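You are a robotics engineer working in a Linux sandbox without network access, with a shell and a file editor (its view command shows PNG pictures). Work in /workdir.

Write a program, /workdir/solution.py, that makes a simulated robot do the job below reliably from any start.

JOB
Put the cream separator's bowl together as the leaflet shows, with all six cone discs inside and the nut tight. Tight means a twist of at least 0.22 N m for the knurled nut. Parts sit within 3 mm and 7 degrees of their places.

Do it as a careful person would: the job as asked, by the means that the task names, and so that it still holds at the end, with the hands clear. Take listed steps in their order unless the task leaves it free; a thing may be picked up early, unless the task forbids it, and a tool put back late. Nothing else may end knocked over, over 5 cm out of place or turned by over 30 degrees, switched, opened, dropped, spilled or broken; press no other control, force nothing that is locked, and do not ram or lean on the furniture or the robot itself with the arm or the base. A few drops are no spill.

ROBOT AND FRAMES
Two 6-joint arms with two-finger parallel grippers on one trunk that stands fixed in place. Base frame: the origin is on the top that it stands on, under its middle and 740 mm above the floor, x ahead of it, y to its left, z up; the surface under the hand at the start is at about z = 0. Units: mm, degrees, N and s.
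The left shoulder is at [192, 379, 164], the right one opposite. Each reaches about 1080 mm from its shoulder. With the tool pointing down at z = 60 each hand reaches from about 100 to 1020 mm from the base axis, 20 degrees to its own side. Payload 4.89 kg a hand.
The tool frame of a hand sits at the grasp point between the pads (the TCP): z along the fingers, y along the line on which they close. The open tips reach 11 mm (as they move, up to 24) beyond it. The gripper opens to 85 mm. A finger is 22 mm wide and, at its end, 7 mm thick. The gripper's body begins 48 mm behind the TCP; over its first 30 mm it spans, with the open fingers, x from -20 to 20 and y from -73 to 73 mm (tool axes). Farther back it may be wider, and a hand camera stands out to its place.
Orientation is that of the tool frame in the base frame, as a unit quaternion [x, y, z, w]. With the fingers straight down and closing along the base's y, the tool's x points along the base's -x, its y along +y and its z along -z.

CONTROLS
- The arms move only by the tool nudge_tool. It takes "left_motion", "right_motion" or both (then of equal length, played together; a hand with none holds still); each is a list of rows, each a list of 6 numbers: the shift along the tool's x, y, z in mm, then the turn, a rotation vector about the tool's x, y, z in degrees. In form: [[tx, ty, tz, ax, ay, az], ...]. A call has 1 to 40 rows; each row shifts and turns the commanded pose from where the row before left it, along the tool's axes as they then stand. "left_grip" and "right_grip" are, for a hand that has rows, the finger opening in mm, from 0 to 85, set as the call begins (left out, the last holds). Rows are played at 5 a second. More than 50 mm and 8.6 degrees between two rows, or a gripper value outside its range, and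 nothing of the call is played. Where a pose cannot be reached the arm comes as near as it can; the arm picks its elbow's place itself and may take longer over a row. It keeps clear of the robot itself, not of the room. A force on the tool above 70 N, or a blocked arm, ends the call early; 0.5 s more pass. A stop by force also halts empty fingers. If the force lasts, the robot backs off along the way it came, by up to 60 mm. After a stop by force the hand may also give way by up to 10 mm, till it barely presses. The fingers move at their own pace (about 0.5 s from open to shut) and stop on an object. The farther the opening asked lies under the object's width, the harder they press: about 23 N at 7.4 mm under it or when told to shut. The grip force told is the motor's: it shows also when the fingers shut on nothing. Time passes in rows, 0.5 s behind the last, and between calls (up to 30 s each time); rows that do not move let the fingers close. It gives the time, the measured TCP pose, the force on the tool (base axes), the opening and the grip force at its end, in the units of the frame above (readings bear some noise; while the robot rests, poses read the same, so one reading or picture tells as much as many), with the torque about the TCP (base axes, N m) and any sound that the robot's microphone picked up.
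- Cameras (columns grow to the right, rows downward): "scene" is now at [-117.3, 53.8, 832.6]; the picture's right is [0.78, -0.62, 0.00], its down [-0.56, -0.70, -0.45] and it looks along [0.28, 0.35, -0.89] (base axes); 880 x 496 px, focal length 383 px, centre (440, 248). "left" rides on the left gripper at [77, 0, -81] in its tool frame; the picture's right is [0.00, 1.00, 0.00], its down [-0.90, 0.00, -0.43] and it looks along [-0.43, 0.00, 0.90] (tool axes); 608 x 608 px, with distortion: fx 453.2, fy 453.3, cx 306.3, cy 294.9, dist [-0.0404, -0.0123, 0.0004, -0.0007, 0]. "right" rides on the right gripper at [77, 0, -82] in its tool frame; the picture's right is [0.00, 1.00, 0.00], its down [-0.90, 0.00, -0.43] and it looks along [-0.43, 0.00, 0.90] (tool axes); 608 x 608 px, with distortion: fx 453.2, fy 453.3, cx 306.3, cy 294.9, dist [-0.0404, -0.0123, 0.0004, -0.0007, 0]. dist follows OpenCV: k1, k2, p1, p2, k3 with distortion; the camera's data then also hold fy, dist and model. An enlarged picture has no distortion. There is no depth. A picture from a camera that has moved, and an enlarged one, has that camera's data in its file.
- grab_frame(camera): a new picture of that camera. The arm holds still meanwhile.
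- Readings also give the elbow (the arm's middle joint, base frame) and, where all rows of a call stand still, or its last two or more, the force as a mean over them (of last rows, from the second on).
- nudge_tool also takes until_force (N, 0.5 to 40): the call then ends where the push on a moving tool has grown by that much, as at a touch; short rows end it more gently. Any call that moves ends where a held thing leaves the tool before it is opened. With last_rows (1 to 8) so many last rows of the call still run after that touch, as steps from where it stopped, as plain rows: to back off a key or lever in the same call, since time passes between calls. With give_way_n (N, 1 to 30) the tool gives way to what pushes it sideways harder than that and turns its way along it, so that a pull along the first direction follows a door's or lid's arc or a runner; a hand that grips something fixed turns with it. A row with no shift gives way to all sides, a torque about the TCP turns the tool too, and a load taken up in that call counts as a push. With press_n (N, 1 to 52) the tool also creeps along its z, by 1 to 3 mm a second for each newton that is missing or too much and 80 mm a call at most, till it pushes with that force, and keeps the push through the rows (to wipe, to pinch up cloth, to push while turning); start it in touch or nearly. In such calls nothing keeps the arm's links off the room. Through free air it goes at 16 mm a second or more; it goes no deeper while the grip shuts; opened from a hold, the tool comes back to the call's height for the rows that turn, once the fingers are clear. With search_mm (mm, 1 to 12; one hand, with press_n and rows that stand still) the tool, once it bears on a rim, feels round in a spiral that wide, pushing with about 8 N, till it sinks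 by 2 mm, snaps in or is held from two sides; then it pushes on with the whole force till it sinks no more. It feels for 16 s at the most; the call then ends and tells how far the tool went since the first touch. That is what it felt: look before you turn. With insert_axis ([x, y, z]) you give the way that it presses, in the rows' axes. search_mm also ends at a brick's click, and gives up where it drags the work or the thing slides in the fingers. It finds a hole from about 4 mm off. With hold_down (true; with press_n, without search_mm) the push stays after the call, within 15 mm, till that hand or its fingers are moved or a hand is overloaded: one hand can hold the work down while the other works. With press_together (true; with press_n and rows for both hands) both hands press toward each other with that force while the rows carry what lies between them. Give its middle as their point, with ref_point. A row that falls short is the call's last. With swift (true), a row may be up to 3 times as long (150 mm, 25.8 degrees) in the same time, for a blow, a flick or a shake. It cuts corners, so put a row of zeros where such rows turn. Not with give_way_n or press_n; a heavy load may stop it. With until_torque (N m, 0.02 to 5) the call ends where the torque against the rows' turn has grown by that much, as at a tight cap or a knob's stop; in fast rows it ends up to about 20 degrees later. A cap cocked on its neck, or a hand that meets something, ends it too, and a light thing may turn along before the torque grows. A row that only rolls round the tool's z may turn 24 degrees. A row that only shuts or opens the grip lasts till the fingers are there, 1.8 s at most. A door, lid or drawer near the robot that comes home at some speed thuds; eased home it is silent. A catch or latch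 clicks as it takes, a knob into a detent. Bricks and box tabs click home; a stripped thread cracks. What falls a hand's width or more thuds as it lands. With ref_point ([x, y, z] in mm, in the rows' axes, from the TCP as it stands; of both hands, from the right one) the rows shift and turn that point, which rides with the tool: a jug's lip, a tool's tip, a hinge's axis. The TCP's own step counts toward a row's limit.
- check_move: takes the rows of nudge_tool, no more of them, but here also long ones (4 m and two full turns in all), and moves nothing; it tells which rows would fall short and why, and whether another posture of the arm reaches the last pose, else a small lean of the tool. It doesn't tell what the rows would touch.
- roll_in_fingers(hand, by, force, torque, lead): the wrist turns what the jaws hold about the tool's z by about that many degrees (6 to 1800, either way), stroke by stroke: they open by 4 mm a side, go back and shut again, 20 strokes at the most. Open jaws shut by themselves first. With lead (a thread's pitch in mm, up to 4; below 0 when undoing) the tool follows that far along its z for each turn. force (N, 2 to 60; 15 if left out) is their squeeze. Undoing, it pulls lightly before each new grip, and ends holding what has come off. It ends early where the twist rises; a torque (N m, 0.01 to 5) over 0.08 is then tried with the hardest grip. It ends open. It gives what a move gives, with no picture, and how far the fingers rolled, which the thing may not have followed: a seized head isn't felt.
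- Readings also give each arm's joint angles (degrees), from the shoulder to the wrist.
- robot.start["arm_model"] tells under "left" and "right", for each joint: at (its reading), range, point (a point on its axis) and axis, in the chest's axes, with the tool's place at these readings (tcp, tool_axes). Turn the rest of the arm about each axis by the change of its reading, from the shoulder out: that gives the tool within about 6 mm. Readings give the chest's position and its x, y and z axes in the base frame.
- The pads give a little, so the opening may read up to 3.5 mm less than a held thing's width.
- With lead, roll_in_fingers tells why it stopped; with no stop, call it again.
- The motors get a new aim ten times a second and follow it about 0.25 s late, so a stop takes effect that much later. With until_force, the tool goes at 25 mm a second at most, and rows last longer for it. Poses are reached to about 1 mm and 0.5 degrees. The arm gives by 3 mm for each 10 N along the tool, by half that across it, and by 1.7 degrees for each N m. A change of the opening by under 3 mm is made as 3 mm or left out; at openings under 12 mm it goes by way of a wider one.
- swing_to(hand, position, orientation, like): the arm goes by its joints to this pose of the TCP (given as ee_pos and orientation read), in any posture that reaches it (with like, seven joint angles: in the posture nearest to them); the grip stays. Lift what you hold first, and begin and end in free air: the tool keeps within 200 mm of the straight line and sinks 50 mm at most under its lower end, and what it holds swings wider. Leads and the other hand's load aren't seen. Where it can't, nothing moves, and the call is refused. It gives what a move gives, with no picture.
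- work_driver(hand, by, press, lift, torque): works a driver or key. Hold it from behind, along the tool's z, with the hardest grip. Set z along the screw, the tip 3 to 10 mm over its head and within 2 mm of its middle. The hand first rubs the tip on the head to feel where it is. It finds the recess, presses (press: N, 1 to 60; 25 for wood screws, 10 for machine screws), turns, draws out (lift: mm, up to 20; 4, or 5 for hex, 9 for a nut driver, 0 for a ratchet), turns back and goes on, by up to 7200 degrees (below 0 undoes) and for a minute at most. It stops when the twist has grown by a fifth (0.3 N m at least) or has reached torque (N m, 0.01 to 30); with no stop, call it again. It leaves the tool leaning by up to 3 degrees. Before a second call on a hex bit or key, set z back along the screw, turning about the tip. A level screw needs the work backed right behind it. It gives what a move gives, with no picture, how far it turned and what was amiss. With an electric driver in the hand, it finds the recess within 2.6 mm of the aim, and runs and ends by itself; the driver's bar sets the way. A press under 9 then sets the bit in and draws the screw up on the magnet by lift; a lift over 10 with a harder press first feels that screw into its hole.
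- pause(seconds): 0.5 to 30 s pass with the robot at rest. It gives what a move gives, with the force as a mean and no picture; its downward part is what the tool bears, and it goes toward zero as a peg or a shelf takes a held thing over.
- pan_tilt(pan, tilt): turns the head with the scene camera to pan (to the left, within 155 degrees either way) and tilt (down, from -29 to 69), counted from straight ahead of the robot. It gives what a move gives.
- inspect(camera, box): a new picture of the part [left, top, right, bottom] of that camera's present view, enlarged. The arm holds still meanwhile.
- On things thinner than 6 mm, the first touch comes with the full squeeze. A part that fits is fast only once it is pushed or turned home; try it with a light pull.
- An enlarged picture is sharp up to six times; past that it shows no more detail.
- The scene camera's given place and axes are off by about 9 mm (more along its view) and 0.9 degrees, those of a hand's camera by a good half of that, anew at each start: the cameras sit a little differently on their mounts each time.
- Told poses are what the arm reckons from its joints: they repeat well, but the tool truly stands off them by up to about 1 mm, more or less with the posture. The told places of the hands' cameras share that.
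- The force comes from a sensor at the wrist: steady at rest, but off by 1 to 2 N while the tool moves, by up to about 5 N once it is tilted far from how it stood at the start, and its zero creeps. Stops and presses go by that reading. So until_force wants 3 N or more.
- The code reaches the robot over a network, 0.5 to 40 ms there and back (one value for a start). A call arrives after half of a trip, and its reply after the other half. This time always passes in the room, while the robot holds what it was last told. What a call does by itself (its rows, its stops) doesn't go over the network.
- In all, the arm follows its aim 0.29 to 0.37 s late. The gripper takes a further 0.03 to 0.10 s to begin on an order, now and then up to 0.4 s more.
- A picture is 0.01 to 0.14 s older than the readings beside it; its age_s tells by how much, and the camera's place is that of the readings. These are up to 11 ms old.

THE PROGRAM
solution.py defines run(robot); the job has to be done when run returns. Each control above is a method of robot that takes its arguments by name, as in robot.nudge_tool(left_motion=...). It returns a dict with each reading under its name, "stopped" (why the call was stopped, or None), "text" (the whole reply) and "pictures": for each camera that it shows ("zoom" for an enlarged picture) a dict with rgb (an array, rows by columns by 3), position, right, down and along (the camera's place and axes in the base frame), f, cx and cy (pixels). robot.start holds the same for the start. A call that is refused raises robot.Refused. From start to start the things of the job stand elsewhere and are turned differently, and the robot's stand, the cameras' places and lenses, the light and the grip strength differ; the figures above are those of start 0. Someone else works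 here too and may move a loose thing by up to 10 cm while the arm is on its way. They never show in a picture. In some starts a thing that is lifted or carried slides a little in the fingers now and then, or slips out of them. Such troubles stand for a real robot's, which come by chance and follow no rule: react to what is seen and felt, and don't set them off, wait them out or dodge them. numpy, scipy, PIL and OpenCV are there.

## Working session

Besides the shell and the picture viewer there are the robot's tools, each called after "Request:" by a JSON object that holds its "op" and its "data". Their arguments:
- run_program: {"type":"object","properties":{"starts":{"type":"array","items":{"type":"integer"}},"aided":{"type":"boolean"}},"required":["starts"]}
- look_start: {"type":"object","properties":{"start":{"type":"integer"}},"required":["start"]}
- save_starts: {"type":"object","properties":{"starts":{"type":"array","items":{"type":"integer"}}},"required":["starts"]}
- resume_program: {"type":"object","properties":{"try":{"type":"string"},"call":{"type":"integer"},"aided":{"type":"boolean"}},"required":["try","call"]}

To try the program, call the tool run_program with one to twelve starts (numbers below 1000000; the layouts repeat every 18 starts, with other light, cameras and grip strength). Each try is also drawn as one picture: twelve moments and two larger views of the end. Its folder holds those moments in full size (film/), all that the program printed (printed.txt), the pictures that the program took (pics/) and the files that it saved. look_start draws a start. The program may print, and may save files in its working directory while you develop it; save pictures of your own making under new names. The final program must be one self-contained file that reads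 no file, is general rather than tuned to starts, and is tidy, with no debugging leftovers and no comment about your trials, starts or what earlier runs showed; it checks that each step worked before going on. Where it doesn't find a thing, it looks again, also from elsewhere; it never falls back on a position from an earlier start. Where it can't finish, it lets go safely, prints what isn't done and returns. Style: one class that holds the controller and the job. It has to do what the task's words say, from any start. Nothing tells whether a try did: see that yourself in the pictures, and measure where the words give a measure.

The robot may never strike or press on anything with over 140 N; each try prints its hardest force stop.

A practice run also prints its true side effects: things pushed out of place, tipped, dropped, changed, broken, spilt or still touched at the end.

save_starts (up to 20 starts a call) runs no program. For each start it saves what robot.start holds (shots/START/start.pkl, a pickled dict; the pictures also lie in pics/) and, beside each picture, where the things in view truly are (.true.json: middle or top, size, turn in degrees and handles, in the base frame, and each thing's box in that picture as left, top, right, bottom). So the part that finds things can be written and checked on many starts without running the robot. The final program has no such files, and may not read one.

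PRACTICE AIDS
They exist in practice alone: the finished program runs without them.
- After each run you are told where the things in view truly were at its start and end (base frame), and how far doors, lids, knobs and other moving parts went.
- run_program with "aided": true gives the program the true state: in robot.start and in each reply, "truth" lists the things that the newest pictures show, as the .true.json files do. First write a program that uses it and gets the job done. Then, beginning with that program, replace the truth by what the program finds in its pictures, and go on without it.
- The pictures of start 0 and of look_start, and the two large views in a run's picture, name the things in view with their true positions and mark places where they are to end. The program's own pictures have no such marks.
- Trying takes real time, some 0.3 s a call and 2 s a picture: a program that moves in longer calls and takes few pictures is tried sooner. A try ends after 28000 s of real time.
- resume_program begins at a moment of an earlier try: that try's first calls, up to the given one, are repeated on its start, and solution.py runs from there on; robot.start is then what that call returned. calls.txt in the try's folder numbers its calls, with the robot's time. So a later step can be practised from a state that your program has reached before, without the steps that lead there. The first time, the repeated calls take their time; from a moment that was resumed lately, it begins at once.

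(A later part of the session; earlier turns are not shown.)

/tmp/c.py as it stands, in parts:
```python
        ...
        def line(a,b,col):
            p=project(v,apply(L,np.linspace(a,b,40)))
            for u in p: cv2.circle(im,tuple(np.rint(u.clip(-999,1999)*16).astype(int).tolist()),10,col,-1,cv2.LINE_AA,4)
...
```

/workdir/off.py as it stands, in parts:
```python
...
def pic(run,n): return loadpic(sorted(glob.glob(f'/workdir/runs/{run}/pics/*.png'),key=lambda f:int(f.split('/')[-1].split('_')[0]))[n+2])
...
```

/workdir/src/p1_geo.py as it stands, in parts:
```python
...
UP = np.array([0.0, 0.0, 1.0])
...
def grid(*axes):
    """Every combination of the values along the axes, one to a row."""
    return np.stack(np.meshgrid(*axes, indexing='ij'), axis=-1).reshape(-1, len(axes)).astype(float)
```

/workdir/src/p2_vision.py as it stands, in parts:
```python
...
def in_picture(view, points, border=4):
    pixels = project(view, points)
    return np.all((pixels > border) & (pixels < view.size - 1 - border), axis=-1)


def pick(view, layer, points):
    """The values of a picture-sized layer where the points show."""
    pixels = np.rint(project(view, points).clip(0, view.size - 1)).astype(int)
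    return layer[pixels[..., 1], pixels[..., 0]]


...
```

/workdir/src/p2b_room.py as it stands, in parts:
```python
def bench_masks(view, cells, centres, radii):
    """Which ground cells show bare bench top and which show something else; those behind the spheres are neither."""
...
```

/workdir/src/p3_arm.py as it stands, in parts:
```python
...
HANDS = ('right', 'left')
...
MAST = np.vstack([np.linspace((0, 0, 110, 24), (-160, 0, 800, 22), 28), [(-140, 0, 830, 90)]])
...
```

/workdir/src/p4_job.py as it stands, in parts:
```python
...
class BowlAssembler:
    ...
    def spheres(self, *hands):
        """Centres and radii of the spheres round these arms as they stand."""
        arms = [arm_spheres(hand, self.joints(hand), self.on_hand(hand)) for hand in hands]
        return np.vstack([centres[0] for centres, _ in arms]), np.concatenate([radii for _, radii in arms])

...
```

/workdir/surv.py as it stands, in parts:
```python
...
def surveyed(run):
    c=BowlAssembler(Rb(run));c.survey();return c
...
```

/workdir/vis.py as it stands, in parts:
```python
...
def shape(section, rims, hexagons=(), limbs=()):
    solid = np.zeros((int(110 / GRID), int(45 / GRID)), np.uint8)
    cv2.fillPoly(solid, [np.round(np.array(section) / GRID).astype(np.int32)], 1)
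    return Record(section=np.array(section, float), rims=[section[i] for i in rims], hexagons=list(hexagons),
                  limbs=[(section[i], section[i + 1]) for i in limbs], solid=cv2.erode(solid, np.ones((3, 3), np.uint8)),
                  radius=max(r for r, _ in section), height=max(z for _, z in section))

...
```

```bash
cd /workdir && sed -n 481,1018p src/p4_job.py | head -c 29500
```

```text
        return self.look(hand), shown

    def locate(self, hand, view, thing):
        """Corrects a thing's pose from a hand's view of it, and forgets it if it isn't there. It is taken to stand
        level unless a calibrated camera clearly shows otherwise."""
        part, others = thing.part, [other for other in self.things if other is not thing]
        guesses = [found.pose for found in detect(view, [part])[:12] if apart(found.pose, thing.pose) < 130
                   and all(apart(found.pose, other.pose) > 40 for other in others)]
        fits = [fit(view, part, guess, (3, 3, 6, 10, 10), pivot=part.height / 2 * UP)
                for guess in (*guesses[:2], thing.pose)]
        free = max(fits, key=lambda result: result[1] + likeness(view, part, result[0]))[0]
        sink = min(free[2, 3] - np.array(part.rests), key=abs)
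        level = fit(view, part, upright(slid_to(view, free, -sink)[:3, 3], yaw_of(free)), (1, 1, 0, 0, 0))[0]
        free_score, level_score = likeness(view, part, free), likeness(view, part, level)
        if max(free_score, level_score) < SURE:
            self.lose(thing)
        askew = (lean_of(free) > 4 or abs(sink) > 3) and free_score > level_score + 0.1 * (sink < 7)
        thing.pose, thing.score = free if askew and hand in self.mounts else level, 2.0

    def study(self, hand, thing):
        """Finds out from two sides how a part lies that may have fallen, and forgets it if it isn't there.
        Which end of a reversible part is its top stays as it was thought to be."""
        part, views, poses = thing.part, [], [thing.pose]
        for new_side in (False, True):
            middle = middle_of(part, thing.pose)
            views.append(self.look_at(hand, frame(middle), new_side))
            patches = [place for place in patches_of(views[-1], part) if np.linalg.norm(place - middle) < 55]
            poses += [thing.pose] + [fit_any_way(views[-1], part, place).pose for place in (middle, *patches[:1])]
            thing.pose, merit = best_of(views, part, poses)
        if merit < LIKELY - 0.05:
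            self.lose(thing)
        if part.reversible and thing.pose[:3, 2] @ poses[0][:3, 2] < -0.5:
            thing.pose = turned_over(part, thing.pose)
        thing.score = 2.0

    def look_closer(self, thing):
        """Studies a thing with a hand that has room to look at it; without one, the thing is looked for anew."""
        hands = [hand for hand in HANDS if self.way_to_look(hand, frame(middle_of(thing.part, thing.pose))) is not None]
        if not hands:
            self.lose(thing)
        self.study(max(hands, key=lambda hand: hand in self.mounts), thing)

    def best_tour(self, hand, things):
        """The one of these things that a hand can best look at from three sides, and its poses for that."""
        stances = ((-90, 170, 57), (-90, 260, 0), (0, 260, 57), (0, 170, 0), (90, 170, 57), (90, 260, 0))
        targets = [(thing, yaw) for thing in things or [self.bowl] for yaw in range(0, 360, 30)]
        options = [[pointing_down(thing.pose[:3, 3] + ahead * heading(yaw + turn) + height * UP, yaw + turn)
                    for turn, height, ahead in stances] for thing, yaw in targets]
        ratings = self.rate(hand, options, self.on_hand(hand))
        if not np.isfinite(ratings.max()):
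            raise RuntimeError(f'the {hand} hand has no room to calibrate its camera')
        return targets[ratings.argmax()][0], options[ratings.argmax()]

    def calibrate(self, hand):
        """Finds how a hand's camera really sits, from six views of one of the larger parts on the bare bench."""
        standing = [thing for thing in self.things if thing.part.height > 30 and lean_of(thing.pose) < 1
                    and abs(thing.pose[2, 3]) < 1]
        thing = self.best_tour(hand, standing)[0]
        self.locate(hand, self.look_at(hand, thing.pose), thing)
        tools = self.best_tour(hand, [thing])[1]
        views, poses = [], []
        for index, tool in enumerate(tools):
            self.travel(hand, tool, tools[index + 1:])
            views.append(self.look(hand))
            self.locate(hand, views[-1], thing)
            poses.append(thing.pose)
        mount = CAMERA_MOUNT
        for spread in ((8, 8, 18, 0, 0), (2, 2, 5, 0, 0)):
            sightings = []
            for index, view in enumerate(views):
                place = apply(view.tool @ mount @ inverse(view.pose), poses[index][:3, 3])
                view.pose = view.tool @ mount
                poses[index] = fit(view, thing.part, upright(place, yaw_of(poses[index])), spread)[0]
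                sightings.append(apply(inverse(view.pose), poses[index][:3, 3]))
            mount, place, error = solve_mount([view.tool for view in views], np.array(sightings))
        thing.pose = upright((*place[:2], 0), yaw_of(thing.pose))
        if error > 0.7:
            raise RuntimeError(f'the views of the {thing.part.name} do not agree')
        self.mounts[hand] = mount

    # ----- taking and setting down

    def opening_for(self, width):
        """How far the fingers open to go round a part. After trouble it may lie close to something."""
        return width + (8.0 if self.troubles else 14.0)

    def best_grip(self, hand, thing):
        """A hand's best grip on a thing: its rating, and the tool's poses to look, over it, on it and lifted."""
        part, pose = thing.part, thing.pose
        low, top = heights_of(part, pose)
        any_tilt = has_fallen(pose) or part is RING and self.troubles > 1
        tilts = [tilt for tilt in range(-165, 181, 15) if width_at(part, tilt) < 70] if any_tilt else part.tilts
        yaws, tilts = grid(np.arange(0, 360, 10), tilts).T
        grasps = np.array([pose @ grip_on(part, yaw, tilt) for yaw, tilt in zip(yaws, tilts)])
        widths = np.array([width_at(part, tilt) for tilt in tilts])
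        tips = np.array([lowest_tip(grasp, width + 7) for grasp, width in zip(grasps, widths)])
        free_below = stand_under(part, pose) and not (part is RING and self.troubles)
        rises = (low - (9 if free_below else 0.5) - tips).clip(0)
        grasps[:, 2, 3] += rises
        slant = frame(-25 * UP * (has_fallen(pose) and part is not RING))   # keeps the fingers off a raised rim
        options = np.array([[grasp @ frame(-max(100, (grasp[2, 3] - 150) / min(grasp[2, 2], -0.4)) * UP),
                             raised(grasp, top + 28 - tip) @ slant, grasp, raised(grasp, CARRY - low)]
                            for grasp, tip in zip(grasps, tips + rises)])
        ratings = np.full(len(options), -np.inf)
        possible = (rises <= 5) & (grasps[:, 2, 2] < -0.3)
        for width in set(widths[possible]):
            these = possible & (widths == width)
            ratings[these] = self.rate(hand, options[these], hand_spheres(self.opening_for(width)), thing)
        ratings -= (tilts != part.tilts[0]) * (100 + abs(tilts - part.tilts[0])) + 100 * regrips_needed(part, tilts)
        ratings -= (part is CARRIER and not any_tilt) * abs(wrap(yaws - 30, 60))
        ratings -= 3 * (tips.max() - tips if part is RING else has_fallen(pose) * (rises + 50 * abs(grasps[:, 2, 1])))
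        return ratings.max(), options[ratings.argmax()]

    def way_to_take(self, hand, thing):
        rating, way = self.best_grip(hand, thing)
        if not np.isfinite(rating):
            raise RuntimeError(f'the {hand} hand cannot get at the {thing.part.name}')
        return way

    def way_onto(self, part, grip, site, foot):
        """The tool's poses that put a part, held by a grip, onto the spindle: to look, above it, and lowered as far
        as the palm clears the spindle and the fingers clear what lies under the part."""
        above = raised(site, CARRY) @ grip
        limits = [BOSS_LIMIT - above[2, 3]] if part is RING else [
            PALM_LIMIT + abs(tilt_of(above)) / 3 - above[2, 3], foot + 3 - lowest_tip(above, part.width)]
        lowered = raised(above, max(foot - CARRY, *limits))
        return [frame((STAND_OFF + tilt_of(above)) * unit(-above[:3, 0] * [1, 1, 0])) @ above, above, lowered]

    def access(self, hand, bowl, part):
        """The share of all sides from which a hand could put such a part on a bowl that stands so."""
        if gap_to_cylinders(bowl.pose[None, :3, 3], BODY)[0] < BASE.radius + 12:
            return 0.0
        options = [self.way_onto(part, grip_on(part, 0, part.tilts[0]), bowl.pose @ upright((0, 0, 0), yaw), 0)
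                   for yaw in range(0, 360, 20)]
        return np.isfinite(self.rate(hand, options, hand_spheres(part.width + 14), bowl)).mean()

    def serving_hands(self, part):
        return [hand for hand in HANDS if self.access(hand, self.bowl, part) > (0.1 if part is RING else 0.3)]

    def hand_for(self, things, hands):
        """Of these hands and things, the pair that suits best, or None. Repeated trouble changes the hand."""
        favour = 25 if self.troubles < 3 else -60
        pairs = [(self.best_grip(hand, thing)[0] + favour * (hand == self.hand) + 25 * (hand in self.mounts),
                  hand, thing) for hand in hands for thing in things]
        pairs = [pair for pair in pairs if np.isfinite(pair[0])]
        return max(pairs, key=lambda pair: pair[0])[1:] if pairs else None

    def take(self, hand, thing):
        """Picks a thing up."""
        part, self.hand = thing.part, hand
        self.grip[hand] = self.opening_for(part.width)
        if hand not in self.mounts:
            self.calibrate(hand)
        may_have_fallen = has_fallen(thing.pose) or self.troubles and thing.pose[2, 3] < 22 and thing is not self.bowl
        if may_have_fallen:
            self.study(hand, thing)
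        look, over, grasp, lifted = self.way_to_take(hand, thing)
        for _ in range(0 if may_have_fallen and lean_of(thing.pose) > 4 else 3):
            self.travel(hand, look, [over, grasp, lifted])
            self.locate(hand, self.look(hand), thing)
            look, over, grasp, lifted = self.way_to_take(hand, thing)
            if apart(self.tool(hand), look) < 40:
                break
        width = width_at(part, tilt_of(inverse(thing.pose) @ grasp))
        self.grip[hand] = self.opening_for(width)
        self.travel(hand, look, [over, grasp, lifted], then=[lifted, over])
        short = self.lower(hand, grasp)
        if short > 4.5:
            raise RuntimeError(f'the fingers met something {short:.0f} mm above their hold on the {part.name}')
        self.set_fingers(hand, 0)
        if abs(self.opening(hand) - width) > 4:
            raise RuntimeError(f'the fingers shut on {self.opening(hand):.0f} mm, not on the {part.name}')
        self.load = Record(part=part, pose=inverse(self.tool(hand)) @ thing.pose, width=width, troubles=0)
        self.forget(thing)
        self.move(hand, *[raised(self.aim[hand], rise) for rise in (5, 12, 22, 40)], lifted)

    def let_go(self, hand):
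        """Opens the fingers just clear of the load and draws the hand up."""
        load, self.load = self.load, None
        self.set_fingers(hand, load.width + (6 if load.part is RING else 12))
        self.draw_up(hand)

    def draw_up(self, hand):
        """Raises a hand clear of the parts, as far as the arm reaches."""
        rise = 190 - self.aim[hand][2, 3]
        if self.carries(hand):
            rise = max(rise, CARRY - heights_of(self.load.part, self.aim[hand] @ self.load.pose)[0])
        poses = [raised(self.aim[hand], share * max(rise, 0)) for share in (1, 0.8, 0.6, 0.4)]
        self.move(hand, next((pose for pose in poses if joints_for(hand, pose)[2] > 10), self.aim[hand]))

    def free_sites(self, part, near):
        """Places on the bare bench with room for a part and the fingers, the nearest first."""
        places = grid(np.arange(60, 460, 20), np.arange(-260, 460, 20), [0])
        room = np.minimum(gap_to_cylinders(places, self.cylinders()), gap_to_leaflet(places, self.leaflet) - 30)
        if self.lost_at is not None:
            room[np.linalg.norm(places - self.lost_at[:3, 3] * [1, 1, 0], axis=1) < 150] = 0
        places = places[self.on_bench(places, 110) & (room > part.radius + 20)]
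        return [upright(place) for place in places[np.argsort(np.linalg.norm(places - near[:3, 3], axis=1))]]

    def way_down(self, hand, site):
        """The tool's poses that set the load on a site as near to upright as its grip allows, or None. Held from its
        side, a part may be set down leaning, and drops onto its foot. Held from below, it is laid on its side or at
        least so that there is room for a next grip from farther up."""
        part, grip = self.load.part, inverse(self.load.pose)
        tilt, options, next_grips = tilt_of(grip), [], []
        if regrips_needed(part, tilt) == 0:
            leans = np.arange(0, np.clip(abs(tilt) - 27, 1, 46), 15)
        else:
            leans, next_tilt = ((part.lying, part.lying + 15), 90) if regrips_needed(part, tilt) == 1 else ((180,), 135)
            next_grips = [grip_on(part, np.degrees(np.arctan2(-grip[0, 1], grip[1, 1])), np.copysign(next_tilt, tilt))]
        leans, yaws = grid(leans, np.arange(0, 360, 20)).T
        for lean, yaw in zip(leans, yaws):
            stance = upright(site[:3, 3], yaw) @ frame(turn=-np.copysign(lean, tilt) * grip[:3, 1])
            stance = stance @ frame(-part.height / 2 * UP)
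            tool = raised(stance @ grip, -min(heights_of(part, stance)[0], lowest_tip(stance @ grip, self.load.width)))
            options.append([raised(tool, CARRY), raised(tool, 50), tool])
            options[-1] += [tool @ self.load.pose @ next_grip for next_grip in next_grips]
        ratings = self.rate(hand, options, self.on_hand(hand), Record(part=part, pose=site)) - leans
        return options[ratings.argmax()][:3] if np.isfinite(ratings.max()) else None

    def put_down(self, hand, sites):
        """Sets the load on the first of the sites that the hand can get to."""
        part = self.load.part
        for site in sites:
            way = self.way_down(hand, site)
            if way:
                self.travel(hand, way[0], way[1:])
                with suppress(RuntimeError):
                    self.measure_load(self.look(hand))
                way = self.way_down(hand, site)
            if way:
                self.travel(hand, way[0], way[1:])
                if self.lower(hand, raised(way[-1], -4)) > 12:
                    self.fixtures.append((*site[:2, 3], part.radius, 4))
                    raise RuntimeError(f'the {part.name} met something on its way down')
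                pose = self.tool(hand) @ self.load.pose
                pose = upright((*pose[:2, 3], 0), yaw_of(pose)) if lean_of(pose) < 60 else pose
                self.things.append(Record(part=part, pose=pose, score=2.0))
                self.let_go(hand)
                return
        raise RuntimeError(f'there is no room to put the {part.name} down')

    def set_aside(self):
        """Puts the load down where it can be worked with: the bowl where both hands get to its spindle, and a part
        where a hand that gets to the spindle can take it well."""
        part, here = self.load.part, self.tool(self.hand)
        sites = self.free_sites(part, here)
        if part is BOWLS[self.placed]:
            def merit(site):
                bowl = Record(part=part, pose=site)
                for_ring = min(0.2, max(self.access(hand, bowl, RING) for hand in HANDS)) if part is BOWLS[0] else 0
                for_discs = min(0.7, *(self.access(hand, bowl, DISC) for hand in HANDS))
                return for_discs + 5 * for_ring - apart(site, here) / 800
            sites = sorted(sites[:160], key=merit, reverse=True)
        elif self.bowl:
            hands = self.serving_hands(part)
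            sites = chain((site for site in sites[:150]
                           if any(self.best_grip(hand, Record(part=part, pose=site))[0] > 10 for hand in hands)), sites)
        self.put_down(self.hand, sites)

    def bring_bowl_within_reach(self, part):
        """Moves the bowl if no hand gets this part to its spindle, unless it is the part itself that is in the way."""
        if self.serving_hands(part) or any(apart(thing.pose, self.bowl.pose) < 80 for thing in self.all_of(part)):
            return
        choice = self.hand_for([self.bowl], HANDS)
        if choice and self.bowl_moves < 4:
            self.take(*choice)
            self.bowl_moves += 1
            self.set_aside()

    # ----- the spindle

    def way_to_seat(self, hand, foot):
        """The best way to put the load on the spindle, or None. A disc's hexagon goes on the carrier's, and the nut
        has to be held straight, from where there is room to turn it."""
        part, grip, bowl = self.load.part, inverse(self.load.pose), self.bowl.pose
        yaws = range(0, 360, 60 if part is DISC else 15)
        foot = (THREAD_TOP if part is NUT else foot) - 2
        options = [self.way_onto(part, grip, bowl @ upright((0, 0, 0), yaw), foot) for yaw in yaws]
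        ratings = self.rate(hand, options, hand_spheres(part.width + 12), self.bowl)
        awry = lean_of(grip) < 173 if part is NUT else min(abs(tilt_of(grip) - np.array(part.tilts))) > 12
        if awry or not np.isfinite(ratings.max()):
            return None
        if part is NUT:
            first = self.stroke(hand)[0]
            ratings -= np.nan_to_num([abs(spin_of(hand, way[-1]) - first) / 4 for way in options])
        return options[ratings.argmax()]

    def measure_load(self, view):
        part, guess = self.load.part, view.tool @ self.load.pose
        shape = with_all_edges(part) if lean_of(guess) > 60 else part
        for spread in ((3, 3, 3, 7, 7), (9, 9, 9, 22, 22)):
            pose, support = fit(view, shape, guess, spread, pivot=inverse(self.load.pose)[:3, 3])
            if support > 0.55:
                self.load.pose = inverse(view.tool) @ pose
                return
        raise RuntimeError(f'the {part.name} cannot be made out in the fingers')

    def measure_bowl(self, view):
        """Corrects the bowl's place, to the edges that guide a load on; forgets the bowl if it isn't there."""
        bowl = self.bowl
        others = [(self.load.part, view.tool @ self.load.pose)] if self.load else []
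        shapes = BOWLS[self.done:self.placed + 1]
        poses = [fit(view, shape, bowl.pose, (25, 25, 0, 0, 0), others)[0] for shape in shapes]
        scores = [likeness(view, shape, pose, others) for shape, pose in zip(shapes, poses)]
        pose, support = poses[np.argmax(scores)], 1.0
        if self.load:
            pose, support = fit(view, guide_of(bowl.part, self.load.part), pose, (1, 1, 0, 0, 0), others)
        if support < 0.4 or max(scores) < 0.5:
            self.lose(bowl)
        bowl.pose, bowl.score = pose, 2.0

    def thread_on(self, hand, foot):
        """Lowers the load over the spindle, down to its seat or as far as the fingers can go with it."""
        part, way = self.load.part, self.way_to_seat(hand, foot)
        for _ in range(3):
            self.travel(hand, way[0], way[1:])
            view = self.look(hand)
            self.measure_load(view)
            self.measure_bowl(view)
            way = self.way_to_seat(hand, foot)
            if way is None:
                raise RuntimeError(f'the {part.name} cannot be got onto the spindle as it is held')
            if apart(view.tool, way[0]) < 12:
                break
        self.travel(hand, way[1], way[2:])
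        short = self.lower(hand, way[2])
        if short > 4.5:
            raise RuntimeError(f'the {part.name} stuck {short:.0f} mm above its place')

    def find_last_part(self, hand, part, foot):
        """The pose of the part last put on, and whether it lies at this height. Looks from more sides if it doesn't
        seem to; a part that isn't on the spindle at all counts as lost."""
        for new_side in (False, True, True):
            view = self.look_at(hand, raised(self.bowl.pose, foot), new_side)
            self.measure_bowl(view)
            seat, others = raised(self.bowl.pose, foot), [(BOWLS[self.done], self.bowl.pose)]
            poses = [fit(view, part, raised(seat, rise), spread, others, pivot=part.height / 2 * UP)[0]
                     for rise, spread in ((0, (0, 0, 9, 0, 0)), (0, (2, 2, 6, 6, 6)), (14, (5, 5, 16, 14, 14)))]
            scores = np.array([likeness(view, part, pose, others) for pose in poses]) - (0, 0.04, 0.08)
            if part is RING:   # the base has much the same edges
                scores *= [has_colour(view, part, pose, others) for pose in poses]
            pose = poses[np.argmax(scores)]
            offset = pose[:3, 3] - seat[:3, 3]
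            if max(scores) > 0.55 and np.abs(offset).max() < (4.0 if part is NUT else 2.5) and lean_of(pose) < 5:
                return pose, True
        if max(scores) > 0.55 and (offset[2] > 0 or part is NUT):
            return pose, False
        self.count_placed(self.done)
        self.lost_at, self.nut_foot = self.bowl.pose, None
        raise RuntimeError(f'the {part.name} is not on the spindle')

    # ----- the nut

    def over_nut(self, hand, spin, height):
        """The tool's pose straight over the spindle, with the wrist at this spin and the fingertips at this height."""
        tool = pointing_down(self.bowl.pose[:3, 3] + (height + tip_reach(NUT.width)) * UP, 0)
        return tool @ frame(turn=(spin - spin_of(hand, tool)) * UP)

    def stroke(self, hand):
        """The wrist's spins from which and to which it has the most room to turn on the nut."""
        spins = np.arange(-150, 151, 10)
        options = [[self.over_nut(hand, spin, 94)] for spin in spins]
        clear = np.isfinite(self.rate(hand, options, hand_spheres(46), self.bowl))
        ends = np.flatnonzero(np.diff(np.r_[0, clear, 0])).reshape(-1, 2)
        if not len(ends) or np.ptp(ends, axis=1).max() < 7:
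            raise RuntimeError(f'the {hand} hand has no room to turn the nut')
        first, beyond = ends[np.ptp(ends, axis=1).argmax()]
        return spins[first], spins[beyond - 1]

    def roll(self, hand, spin, lead=0.0, **options):
        """Rolls the tool about its own axis to this spin; gives the angle that it went and why it stopped."""
        start = spin_of(hand, self.aim[hand])
        angles = np.linspace(0, spin - start, 2 + int(abs(spin - start) / (15 if lead else 22)))
        poses = [self.aim[hand] @ frame(lead * angle / 360 * UP, angle * UP) for angle in angles[1:]]
        stopped = self.nudge(hand, poses, 23.0, **options)
        return spin_of(hand, self.tool(hand)) - start, stopped

    def twist(self, hand):
        return self.reading[f'{hand}_wrist_torque'][2]

    def regrip_nut(self, hand, spin, height):
        """Takes the nut anew, with the wrist at this spin and the fingertips at this height.
        Gives what the sensor read of twist while the fingers were open."""
        self.set_fingers(hand, NUT.width + 12)
        self.nudge(hand, [self.over_nut(hand, spin_of(hand, self.aim[hand]), height)])
        self.roll(hand, spin)
        self.move(hand, self.over_nut(hand, spin, height))
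        zero = self.twist(hand)
        self.set_fingers(hand, 0)
        if abs(self.opening(hand) - NUT.width) > 4:
            raise RuntimeError('the fingers missed the nut')
        return zero

    def start_nut(self, hand):
        """Turns the nut, which rests on the spindle, into the thread and tries it with a light pull."""
        swing = self.stroke(hand)[1] - spin_of(hand, self.aim[hand])
        axis = upright(self.bowl.pose[:3, 3])
        poses = [axis @ upright((0, 0, 0), -angle) @ inverse(axis) @ self.aim[hand]
                 for angle in np.linspace(0, swing, 2 + int(abs(swing) / 7.9))]
        if not self.make_way(hand, np.array([joints_for(hand, pose) for pose in poses[::3]])):
            raise RuntimeError('the other arm is in the way')
        self.nudge(hand, poses, press_n=5)
        turned = self.tool(hand)
        if (turned @ self.load.pose)[2, 3] < THREAD_TOP - 6:
            self.load.pose = turned_over(NUT, self.load.pose)
            raise RuntimeError('the nut slid over the thread, as it does when it is upside down')
        self.nudge(hand, [raised(turned, rise) for rise in (0.5, 1.0, 1.5, 2.0, 2.0, 2.0)])
        if self.reading[f'{hand}_force'][2] > -3.5 and self.tool(hand)[2, 3] > turned[2, 3] + 1.2:
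            raise RuntimeError('the nut did not take the thread')
        self.nut_foot = THREAD_TOP - PITCH * swing / 360

    def run_nut_down(self, hand, seat):
        first, last = self.stroke(hand)
        for _ in range(int(3200 / (last - first))):
            self.regrip_nut(hand, first, self.nut_foot + 4)
            angle, stopped = self.roll(hand, last, PITCH, until_torque=0.12)
            self.nut_foot = max(seat, self.nut_foot - PITCH * angle / 360)
            if stopped and self.nut_foot < seat + 2:
                self.nut_foot = seat
                return
        raise RuntimeError('the nut did not run down to the hood')

    def find_flats(self, hand, first):
        """The wrist's spin, soon after the first, at which the pads lie flat on the nut. Its width, felt at three
        spins, rises and falls like an octagon's."""
        spins, trials, widths = first + np.array([0, 15, 30]), first + np.arange(45), []
        for spin in spins:
            self.regrip_nut(hand, spin, self.nut_foot + 4)
            widths.append(self.opening(hand))
        expected = NUT.width * np.cos(np.radians(22.5 - abs(wrap(spins - trials[:, None], 45))))
        return trials[np.std(expected - widths, axis=1).argmin()]

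    def tighten_nut(self, hand):
        """Twists the nut by its flats. The bowl would turn along too soon, so the hand also presses it to the bench,
        with a share of the grip's force. A twist counts if the fingers, which creep down the nut, are still clear
        of the hood; two of them have to be tight."""
        first, tight = self.stroke(hand)[0], 0
        for share in (0.55, 0.62, 0.68, 0.5, 0.6, 0.7):
            zero = self.regrip_nut(hand, self.find_flats(hand, first), self.nut_foot + 7)
            press = min(share * self.reading[f'{hand}_grip_force'], 18)
            turns = [self.aim[hand] @ frame(turn=angle * UP) for angle in (0, 0, 0, 0, 4, 8, 10)]
            if self.nudge(hand, turns, press_n=press):
                raise RuntimeError('the fingers slid off the nut')
            clear = self.tool(hand)[2, 3] - tip_reach(NUT.width) > self.nut_foot + 0.8
            tight += clear and self.twist(hand) - zero > TIGHT
            if tight == 2:
                self.set_fingers(hand, NUT.width + 12)
                self.draw_up(hand)
                return
        raise RuntimeError('the nut did not come tight')

    # ----- the job

    def fetch(self, part, foot):
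        """Sees to it that the working hand holds such a part, and so that it can put it on the spindle."""
        for _ in range(5):
            if self.load and self.load.part is BOWLS[self.placed]:
                self.set_aside()
            self.search()
            if not self.load:
                self.bring_bowl_within_reach(part)
                things = self.all_of(part)
                choice = self.hand_for(things, self.serving_hands(part)) or self.hand_for(things, HANDS)
                if choice is None:
                    self.look_closer(min(things, key=lambda thing: thing.score))
                    raise RuntimeError(f'neither hand can get at the {part.name}')
                self.take(*choice)
            if self.way_to_seat(self.hand, foot):
                return
            self.set_aside()
        raise RuntimeError(f'neither hand can get the {part.name} onto the spindle')

    def do_step(self, part, foot):
        if self.placed == self.done:
            self.fetch(part, foot)
            self.thread_on(self.hand, foot)
            if part is NUT:
                self.start_nut(self.hand)
            self.count_placed(self.done + 1)
            self.let_go(self.hand)
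        self.search()
        if self.nut_foot is not None:
            pose, as_reckoned = self.find_last_part(self.hand, NUT, self.nut_foot)
            self.nut_foot = self.nut_foot if as_reckoned else pose[2, 3]
            self.run_nut_down(self.hand, foot)
            self.tighten_nut(self.hand)
        pose, seated = self.find_last_part(self.hand, part, foot)
        if not seated or part is NUT and self.nut_foot is None:
            if self.nut_foot is None:
                self.count_placed(self.done)
                self.things.append(Record(part=part, pose=pose, score=2.0))
            raise RuntimeError(f'the {part.name} does not lie in its seat')
        self.done += 1

    def back_off(self):
        """After trouble, draws the working hand up with its load or with loose fingers. A load that gives trouble
        again is put down."""
        if not self.load and self.grip[self.hand] == 0:
            self.set_fingers(self.hand, min(self.opening(self.hand) + 12, 85))
        self.draw_up(self.hand)
        if self.load:
            self.load.troubles += 1
            if self.load.troubles % 2 == 0:
                self.set_aside()

    def give_up(self):
        """Frees the hand: a load goes to a free place or, failing that, gently onto what is under it."""
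        with suppress(RuntimeError):
            self.back_off()
            if self.load:
                self.set_aside()
        with suppress(Runtime
```

```bash
cd /workdir && tail -n 45 src/p4_job.py; cat off.py; ls runs | awk -F'start' '{ if ($2%18==17) print $0}'; python3 surv.py $(ls -d runs/0[2-3]*start* | awk -F'start' '{ if ($2%18==17) print $0}')
```

```text
        self.done += 1

    def back_off(self):
        """After trouble, draws the working hand up with its load or with loose fingers. A load that gives trouble
        again is put down."""
        if not self.load and self.grip[self.hand] == 0:
            self.set_fingers(self.hand, min(self.opening(self.hand) + 12, 85))
        self.draw_up(self.hand)
        if self.load:
            self.load.troubles += 1
            if self.load.troubles % 2 == 0:
                self.set_aside()

    def give_up(self):
        """Frees the hand: a load goes to a free place or, failing that, gently onto what is under it."""
        with suppress(RuntimeError):
            self.back_off()
            if self.load:
                self.set_aside()
        with suppress(RuntimeError):
            if self.load:
                height = heights_of(self.load.part, self.aim[self.hand] @ self.load.pose)[0]
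                self.lower(self.hand, raised(self.aim[self.hand], -height))
                self.let_go(self.hand)
        print('Not done:', ', '.join(part.name for part, _ in STEPS[self.done:]))

    def run(self):
        self.survey()
        while self.done < len(STEPS) and self.troubles < MOST_TROUBLES:
            try:
                if self.troubles:
                    self.back_off()
                self.do_step(*STEPS[self.done])
                self.troubles = 0
            except RuntimeError as trouble:
                print(f'Step {self.done + 1}: {trouble}.')
                self.troubles += 1
        if self.done == len(STEPS):
            print('The bowl is together and the nut is tight.')
        else:
            self.give_up()


def run(robot):
    BowlAssembler(robot).run()
import json,glob,cv2,numpy as np
np.set_printoptions(precision=2,suppress=True,linewidth=200)
def loadpic(f):
    f=f[:-4] if f.endswith('.png') else f
    j=json.load(open(f+'.json'));j['rgb']=cv2.imread(f+'.png')[:,:,::-1].copy();return j
def draw(V,view,body,pose,others=(),img=None,col=(0,255,0)):
    if img is None: img=view.image.clip(0,255).astype(np.uint8)[:,:,::-1].copy()
    P,N=V.edges_in_sight(view,body,pose,others)
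    for u in V.project(view,V.apply(pose,P)): cv2.circle(img,tuple(np.rint(u*16).astype(int).tolist()),18,col,-1,cv2.LINE_AA,4)
    return img
def sheet(ims,out,cols,size=None):
    if size: ims=[cv2.resize(i,(size,int(size*i.shape[0]/i.shape[1])),interpolation=cv2.INTER_AREA) for i in ims]
    h=max(i.shape[0] for i in ims);w=max(i.shape[1] for i in ims)
    W=np.zeros((h*((len(ims)+cols-1)//cols),w*cols,3),np.uint8)
    for k,i in enumerate(ims): W[h*(k//cols):h*(k//cols)+i.shape[0],w*(k%cols):w*(k%cols)+i.shape[1]]=i
    cv2.imwrite(out,W)
def pic(run,n): return loadpic(sorted(glob.glob(f'/workdir/runs/{run}/pics/*.png'),key=lambda f:int(f.split('/')[-1].split('_')[0]))[n+2])
import pickle
def metas(run):
    f=open(f'/workdir/runs/{run}/views.pkl','rb');out=[]
    while True:
        try: out.append(pickle.load(f))
        except EOFError: return out
005_start17
018_start125
028_start233
030_start269
032_start287
035_start323
028_start233 L 17 leaflet err [-20.4   6. ] dyaw 0.0 [(45, 1052, 1), (135, 328, 0), (-135, 325, 0), (-45, 516, 1)]
030_start269 L 17 leaflet err [-6. -6.] dyaw 1.7 [(44, 1086, 1), (134, 328, 0), (-136, 322, 0), (-45, 544, 1)]
035_start323 L 17 leaflet err [-12.  -4.] dyaw 1.7 [(40, 1091, 1), (130, 353, 0), (-140, 294, 0), (-50, 430, 0)]
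```

```bash
cd /workdir && cat > t_sides.py <<'EOF'
import sys
from surv import *
run=sys.argv[1]
c=surveyed(run)
step=8.0
axis=np.arange(-900,1400,step);cells=grid(axis,axis,[0])
centres,radii=c.spheres(*HANDS)
robot=np.vstack([centres,MAST[:-1,:3]]),np.r_[radii,MAST[:-1,3]]
bare,other=np.any([bench_masks(v,cells,*robot) for v in c.head_views],axis=0).reshape(2,len(axis),-1)
img=np.zeros((len(axis),len(axis),3),np.uint8)
for v in c.head_views[::-1]:
    m=in_picture(v,cells).reshape(len(axis),-1)
    img[m]=pick(v,v.image,cells).reshape(len(axis),-1,3).clip(0,255)[m]
im2=img//3; im2[bare]=(0,200,0); im2[other&~bare]=(200,0,0)
out=[]
for im in (img,im2):
    im=cv2.resize(im,None,fx=2.5,fy=2.5,interpolation=cv2.INTER_NEAREST)
    for s in c.sides:
        t=np.cross(UP,s.normal)
        p=[(s.normal*s.offset+t*k)[:2] for k in (-2000,2000)]
        q=[tuple(int((x+900)/step*2.5) for x in pp[::-1]) for pp in p]
        cv2.line(im,q[0],q[1],(255,255,0) if s.wall else (0,255,255),1)
    out.append(im[::-1,::-1])
top=np.hstack(out)
views=np.hstack([cv2.resize(v.image.clip(0,255).astype(np.uint8),(top.shape[1]//3,270)) for v in c.head_views])
views=np.pad(views,((0,0),(0,top.shape[1]-views.shape[1]),(0,0)))
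cv2.imwrite('/workdir/sides.png',np.vstack([top,views])[...,::-1])
EOF
python3 t_sides.py 035_start323
```

```text
(no output)
```

View /workdir/sides.png

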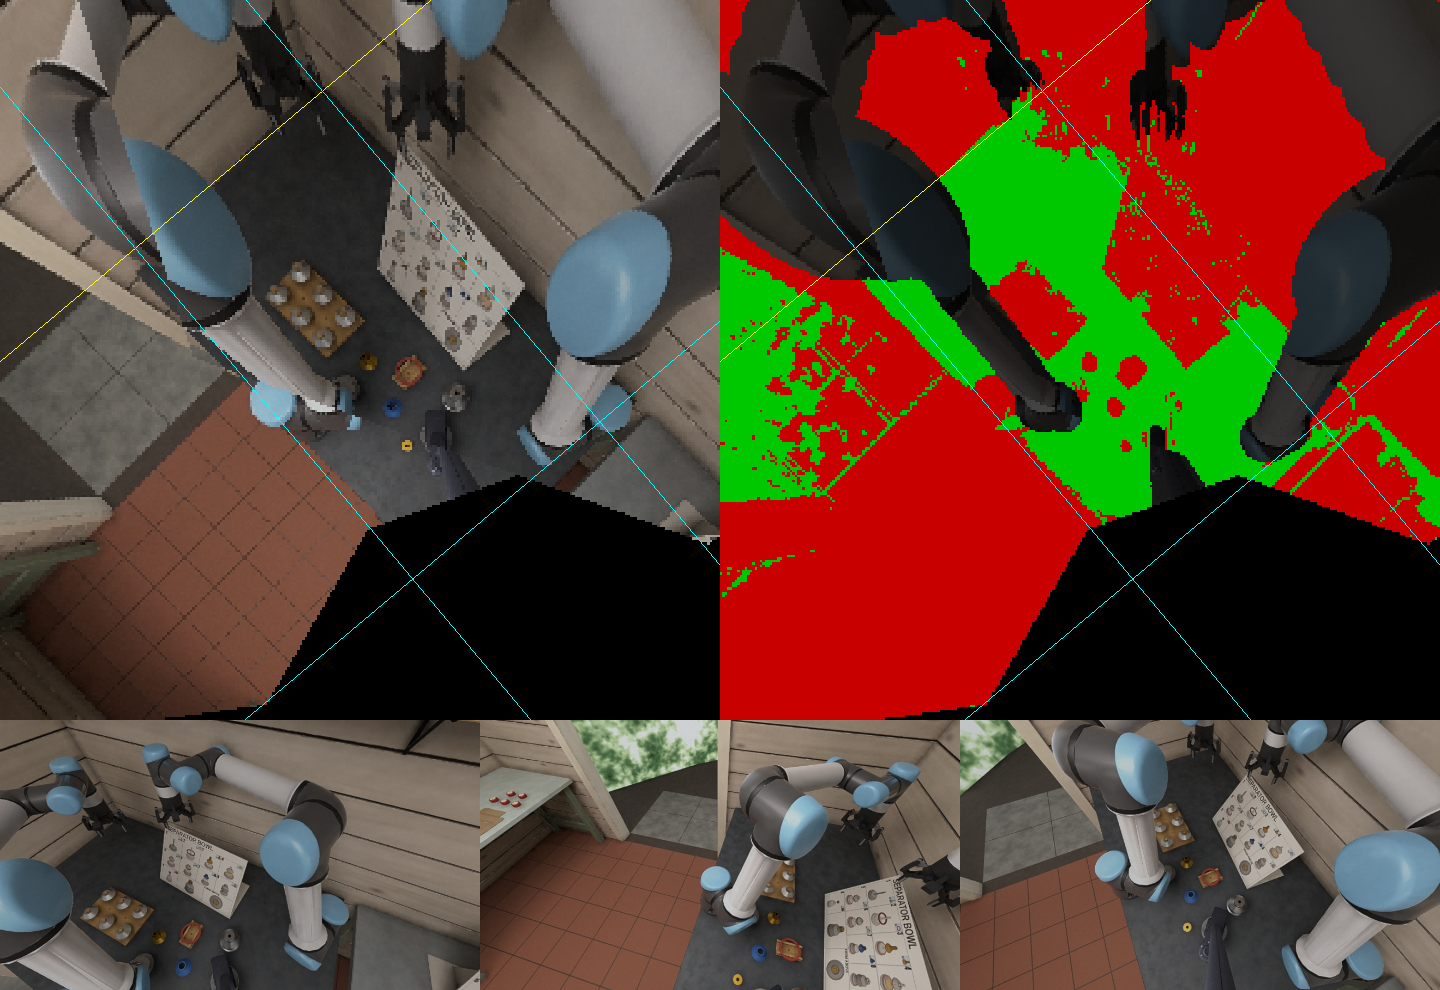

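```bash
cd /workdir && python3 - <<'EOF'
import glob,os,json
import numpy as np
from off import pic
ok=[]
for r in sorted(glob.glob('runs/0[1-3]*_start*')):
    r=os.path.basename(r)
    try:
        a=[pic(r,k) for k in (1,2,3)]
    except Exception as e:
        continue
    az=[round(np.degrees(np.arctan2(p['along'][1],p['along'][0]))) for p in a]
    if all(p['rgb'].shape[1]==880 for p in a) and np.allclose(az,[-20,60,20],atol=4):
        ok.append(r)
print(len(ok),ok[0])
need=sorted({int(r.split('start')[1]) for r in ok if not os.path.exists('shots/'+r.split('start')[1])})
print(len(need),need)
open('survey_runs.txt','w').write(' '.join(ok))
EOF
```

```text
90 017_start108
59 [19, 22, 28, 108, 109, 110, 111, 112, 113, 114, 115, 117, 118, 119, 120, 121, 122, 123, 124, 125, 134, 198, 199, 200, 202, 208, 211, 234, 235, 236, 239, 244, 245, 246, 249, 270, 272, 274, 277, 279, 283, 286, 287, 290, 291, 292, 293, 294, 295, 296, 297, 298, 301, 306, 307, 311, 314, 318, 322]
```

Request:
{"op": "save_starts", "data": {"starts": [19,22,28,108,109,110,111,112,113,114,115,117,118,119,120,121,122,123,124,125]}}

```text
shots/19: start.pkl, pics/000_scene.true.json, pics/000_right.true.json, pics/000_left.true.json
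shots/22: start.pkl, pics/000_scene.true.json, pics/000_right.true.json, pics/000_left.true.json
shots/28: start.pkl, pics/000_scene.true.json, pics/000_right.true.json, pics/000_left.true.json
shots/108: start.pkl, pics/000_scene.true.json, pics/000_right.true.json, pics/000_left.true.json
shots/109: start.pkl, pics/000_scene.true.json, pics/000_right.true.json, pics/000_left.true.json
shots/110: start.pkl, pics/000_scene.true.json, pics/000_right.true.json, pics/000_left.true.json
shots/111: start.pkl, pics/000_scene.true.json, pics/000_right.true.json, pics/000_left.true.json
shots/112: start.pkl, pics/000_scene.true.json, pics/000_right.true.json, pics/000_left.true.json
shots/113: start.pkl, pics/000_scene.true.json, pics/000_right.true.json, pics/000_left.true.json
shots/114: start.pkl, pics/000_scene.true.json, pics/000_right.true.json, pics/000_left.true.json
shots/115: start.pkl, pics/000_scene.true.json, pics/000_right.true.json, pics/000_left.true.json
shots/117: start.pkl, pics/000_scene.true.json, pics/000_right.true.json, pics/000_left.true.json
shots/118: start.pkl, pics/000_scene.true.json, pics/000_right.true.json, pics/000_left.true.json
shots/119: start.pkl, pics/000_scene.true.json, pics/000_right.true.json, pics/000_left.true.json
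shots/120: start.pkl, pics/000_scene.true.json, pics/000_right.true.json, pics/000_left.true.json
shots/121: start.pkl, pics/000_scene.true.json, pics/000_right.true.json, pics/000_left.true.json
shots/122: start.pkl, pics/000_scene.true.json, pics/000_right.true.json, pics/000_left.true.json
shots/123: start.pkl, pics/000_scene.true.json, pics/000_right.true.json, pics/000_left.true.json
shots/124: start.pkl, pics/000_scene.true.json, pics/000_right.true.json, pics/000_left.true.json
shots/125: start.pkl, pics/000_scene.true.json, pics/000_right.true.json, pics/000_left.true.json
```

Request:
{"op": "save_starts", "data": {"starts": [134,198,199,200,202,208,211,234,235,236,239,244,245,246,249,270,272,274,277,279]}}

```text
shots/134: start.pkl, pics/000_scene.true.json, pics/000_right.true.json, pics/000_left.true.json
shots/198: start.pkl, pics/000_scene.true.json, pics/000_right.true.json, pics/000_left.true.json
shots/199: start.pkl, pics/000_scene.true.json, pics/000_right.true.json, pics/000_left.true.json
shots/200: start.pkl, pics/000_scene.true.json, pics/000_right.true.json, pics/000_left.true.json
shots/202: start.pkl, pics/000_scene.true.json, pics/000_right.true.json, pics/000_left.true.json
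shots/208: start.pkl, pics/000_scene.true.json, pics/000_right.true.json, pics/000_left.true.json
shots/211: start.pkl, pics/000_scene.true.json, pics/000_right.true.json, pics/000_left.true.json
shots/234: start.pkl, pics/000_scene.true.json, pics/000_right.true.json, pics/000_left.true.json
shots/235: start.pkl, pics/000_scene.true.json, pics/000_right.true.json, pics/000_left.true.json
shots/236: start.pkl, pics/000_scene.true.json, pics/000_right.true.json, pics/000_left.true.json
shots/239: start.pkl, pics/000_scene.true.json, pics/000_right.true.json, pics/000_left.true.json
shots/244: start.pkl, pics/000_scene.true.json, pics/000_right.true.json, pics/000_left.true.json
shots/245: start.pkl, pics/000_scene.true.json, pics/000_right.true.json, pics/000_left.true.json
shots/246: start.pkl, pics/000_scene.true.json, pics/000_right.true.json, pics/000_left.true.json
shots/249: start.pkl, pics/000_scene.true.json, pics/000_right.true.json, pics/000_left.true.json
shots/270: start.pkl, pics/000_scene.true.json, pics/000_right.true.json, pics/000_left.true.json
shots/272: start.pkl, pics/000_scene.true.json, pics/000_right.true.json, pics/000_left.true.json
shots/274: start.pkl, pics/000_scene.true.json, pics/000_right.true.json, pics/000_left.true.json
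shots/277: start.pkl, pics/000_scene.true.json, pics/000_right.true.json, pics/000_left.true.json
shots/279: start.pkl, pics/000_scene.true.json, pics/000_right.true.json, pics/000_left.true.json
```

Request:
{"op": "save_starts", "data": {"starts": [283,286,287,290,291,292,293,294,295,296,297,298,301,306,307,311,314,318,322]}}

```text
shots/283: start.pkl, pics/000_scene.true.json, pics/000_right.true.json, pics/000_left.true.json
shots/286: start.pkl, pics/000_scene.true.json, pics/000_right.true.json, pics/000_left.true.json
shots/287: start.pkl, pics/000_scene.true.json, pics/000_right.true.json, pics/000_left.true.json
shots/290: start.pkl, pics/000_scene.true.json, pics/000_right.true.json, pics/000_left.true.json
shots/291: start.pkl, pics/000_scene.true.json, pics/000_right.true.json, pics/000_left.true.json
shots/292: start.pkl, pics/000_scene.true.json, pics/000_right.true.json, pics/000_left.true.json
shots/293: start.pkl, pics/000_scene.true.json, pics/000_right.true.json, pics/000_left.true.json
shots/294: start.pkl, pics/000_scene.true.json, pics/000_right.true.json, pics/000_left.true.json
shots/295: start.pkl, pics/000_scene.true.json, pics/000_right.true.json, pics/000_left.true.json
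shots/296: start.pkl, pics/000_scene.true.json, pics/000_right.true.json, pics/000_left.true.json
shots/297: start.pkl, pics/000_scene.true.json, pics/000_right.true.json, pics/000_left.true.json
shots/298: start.pkl, pics/000_scene.true.json, pics/000_right.true.json, pics/000_left.true.json
shots/301: start.pkl, pics/000_scene.true.json, pics/000_right.true.json, pics/000_left.true.json
shots/306: start.pkl, pics/000_scene.true.json, pics/000_right.true.json, pics/000_left.true.json
shots/307: start.pkl, pics/000_scene.true.json, pics/000_right.true.json, pics/000_left.true.json
shots/311: start.pkl, pics/000_scene.true.json, pics/000_right.true.json, pics/000_left.true.json
shots/314: start.pkl, pics/000_scene.true.json, pics/000_right.true.json, pics/000_left.true.json
shots/318: start.pkl, pics/000_scene.true.json, pics/000_right.true.json, pics/000_left.true.json
shots/322: start.pkl, pics/000_scene.true.json, pics/000_right.true.json, pics/000_left.true.json
```

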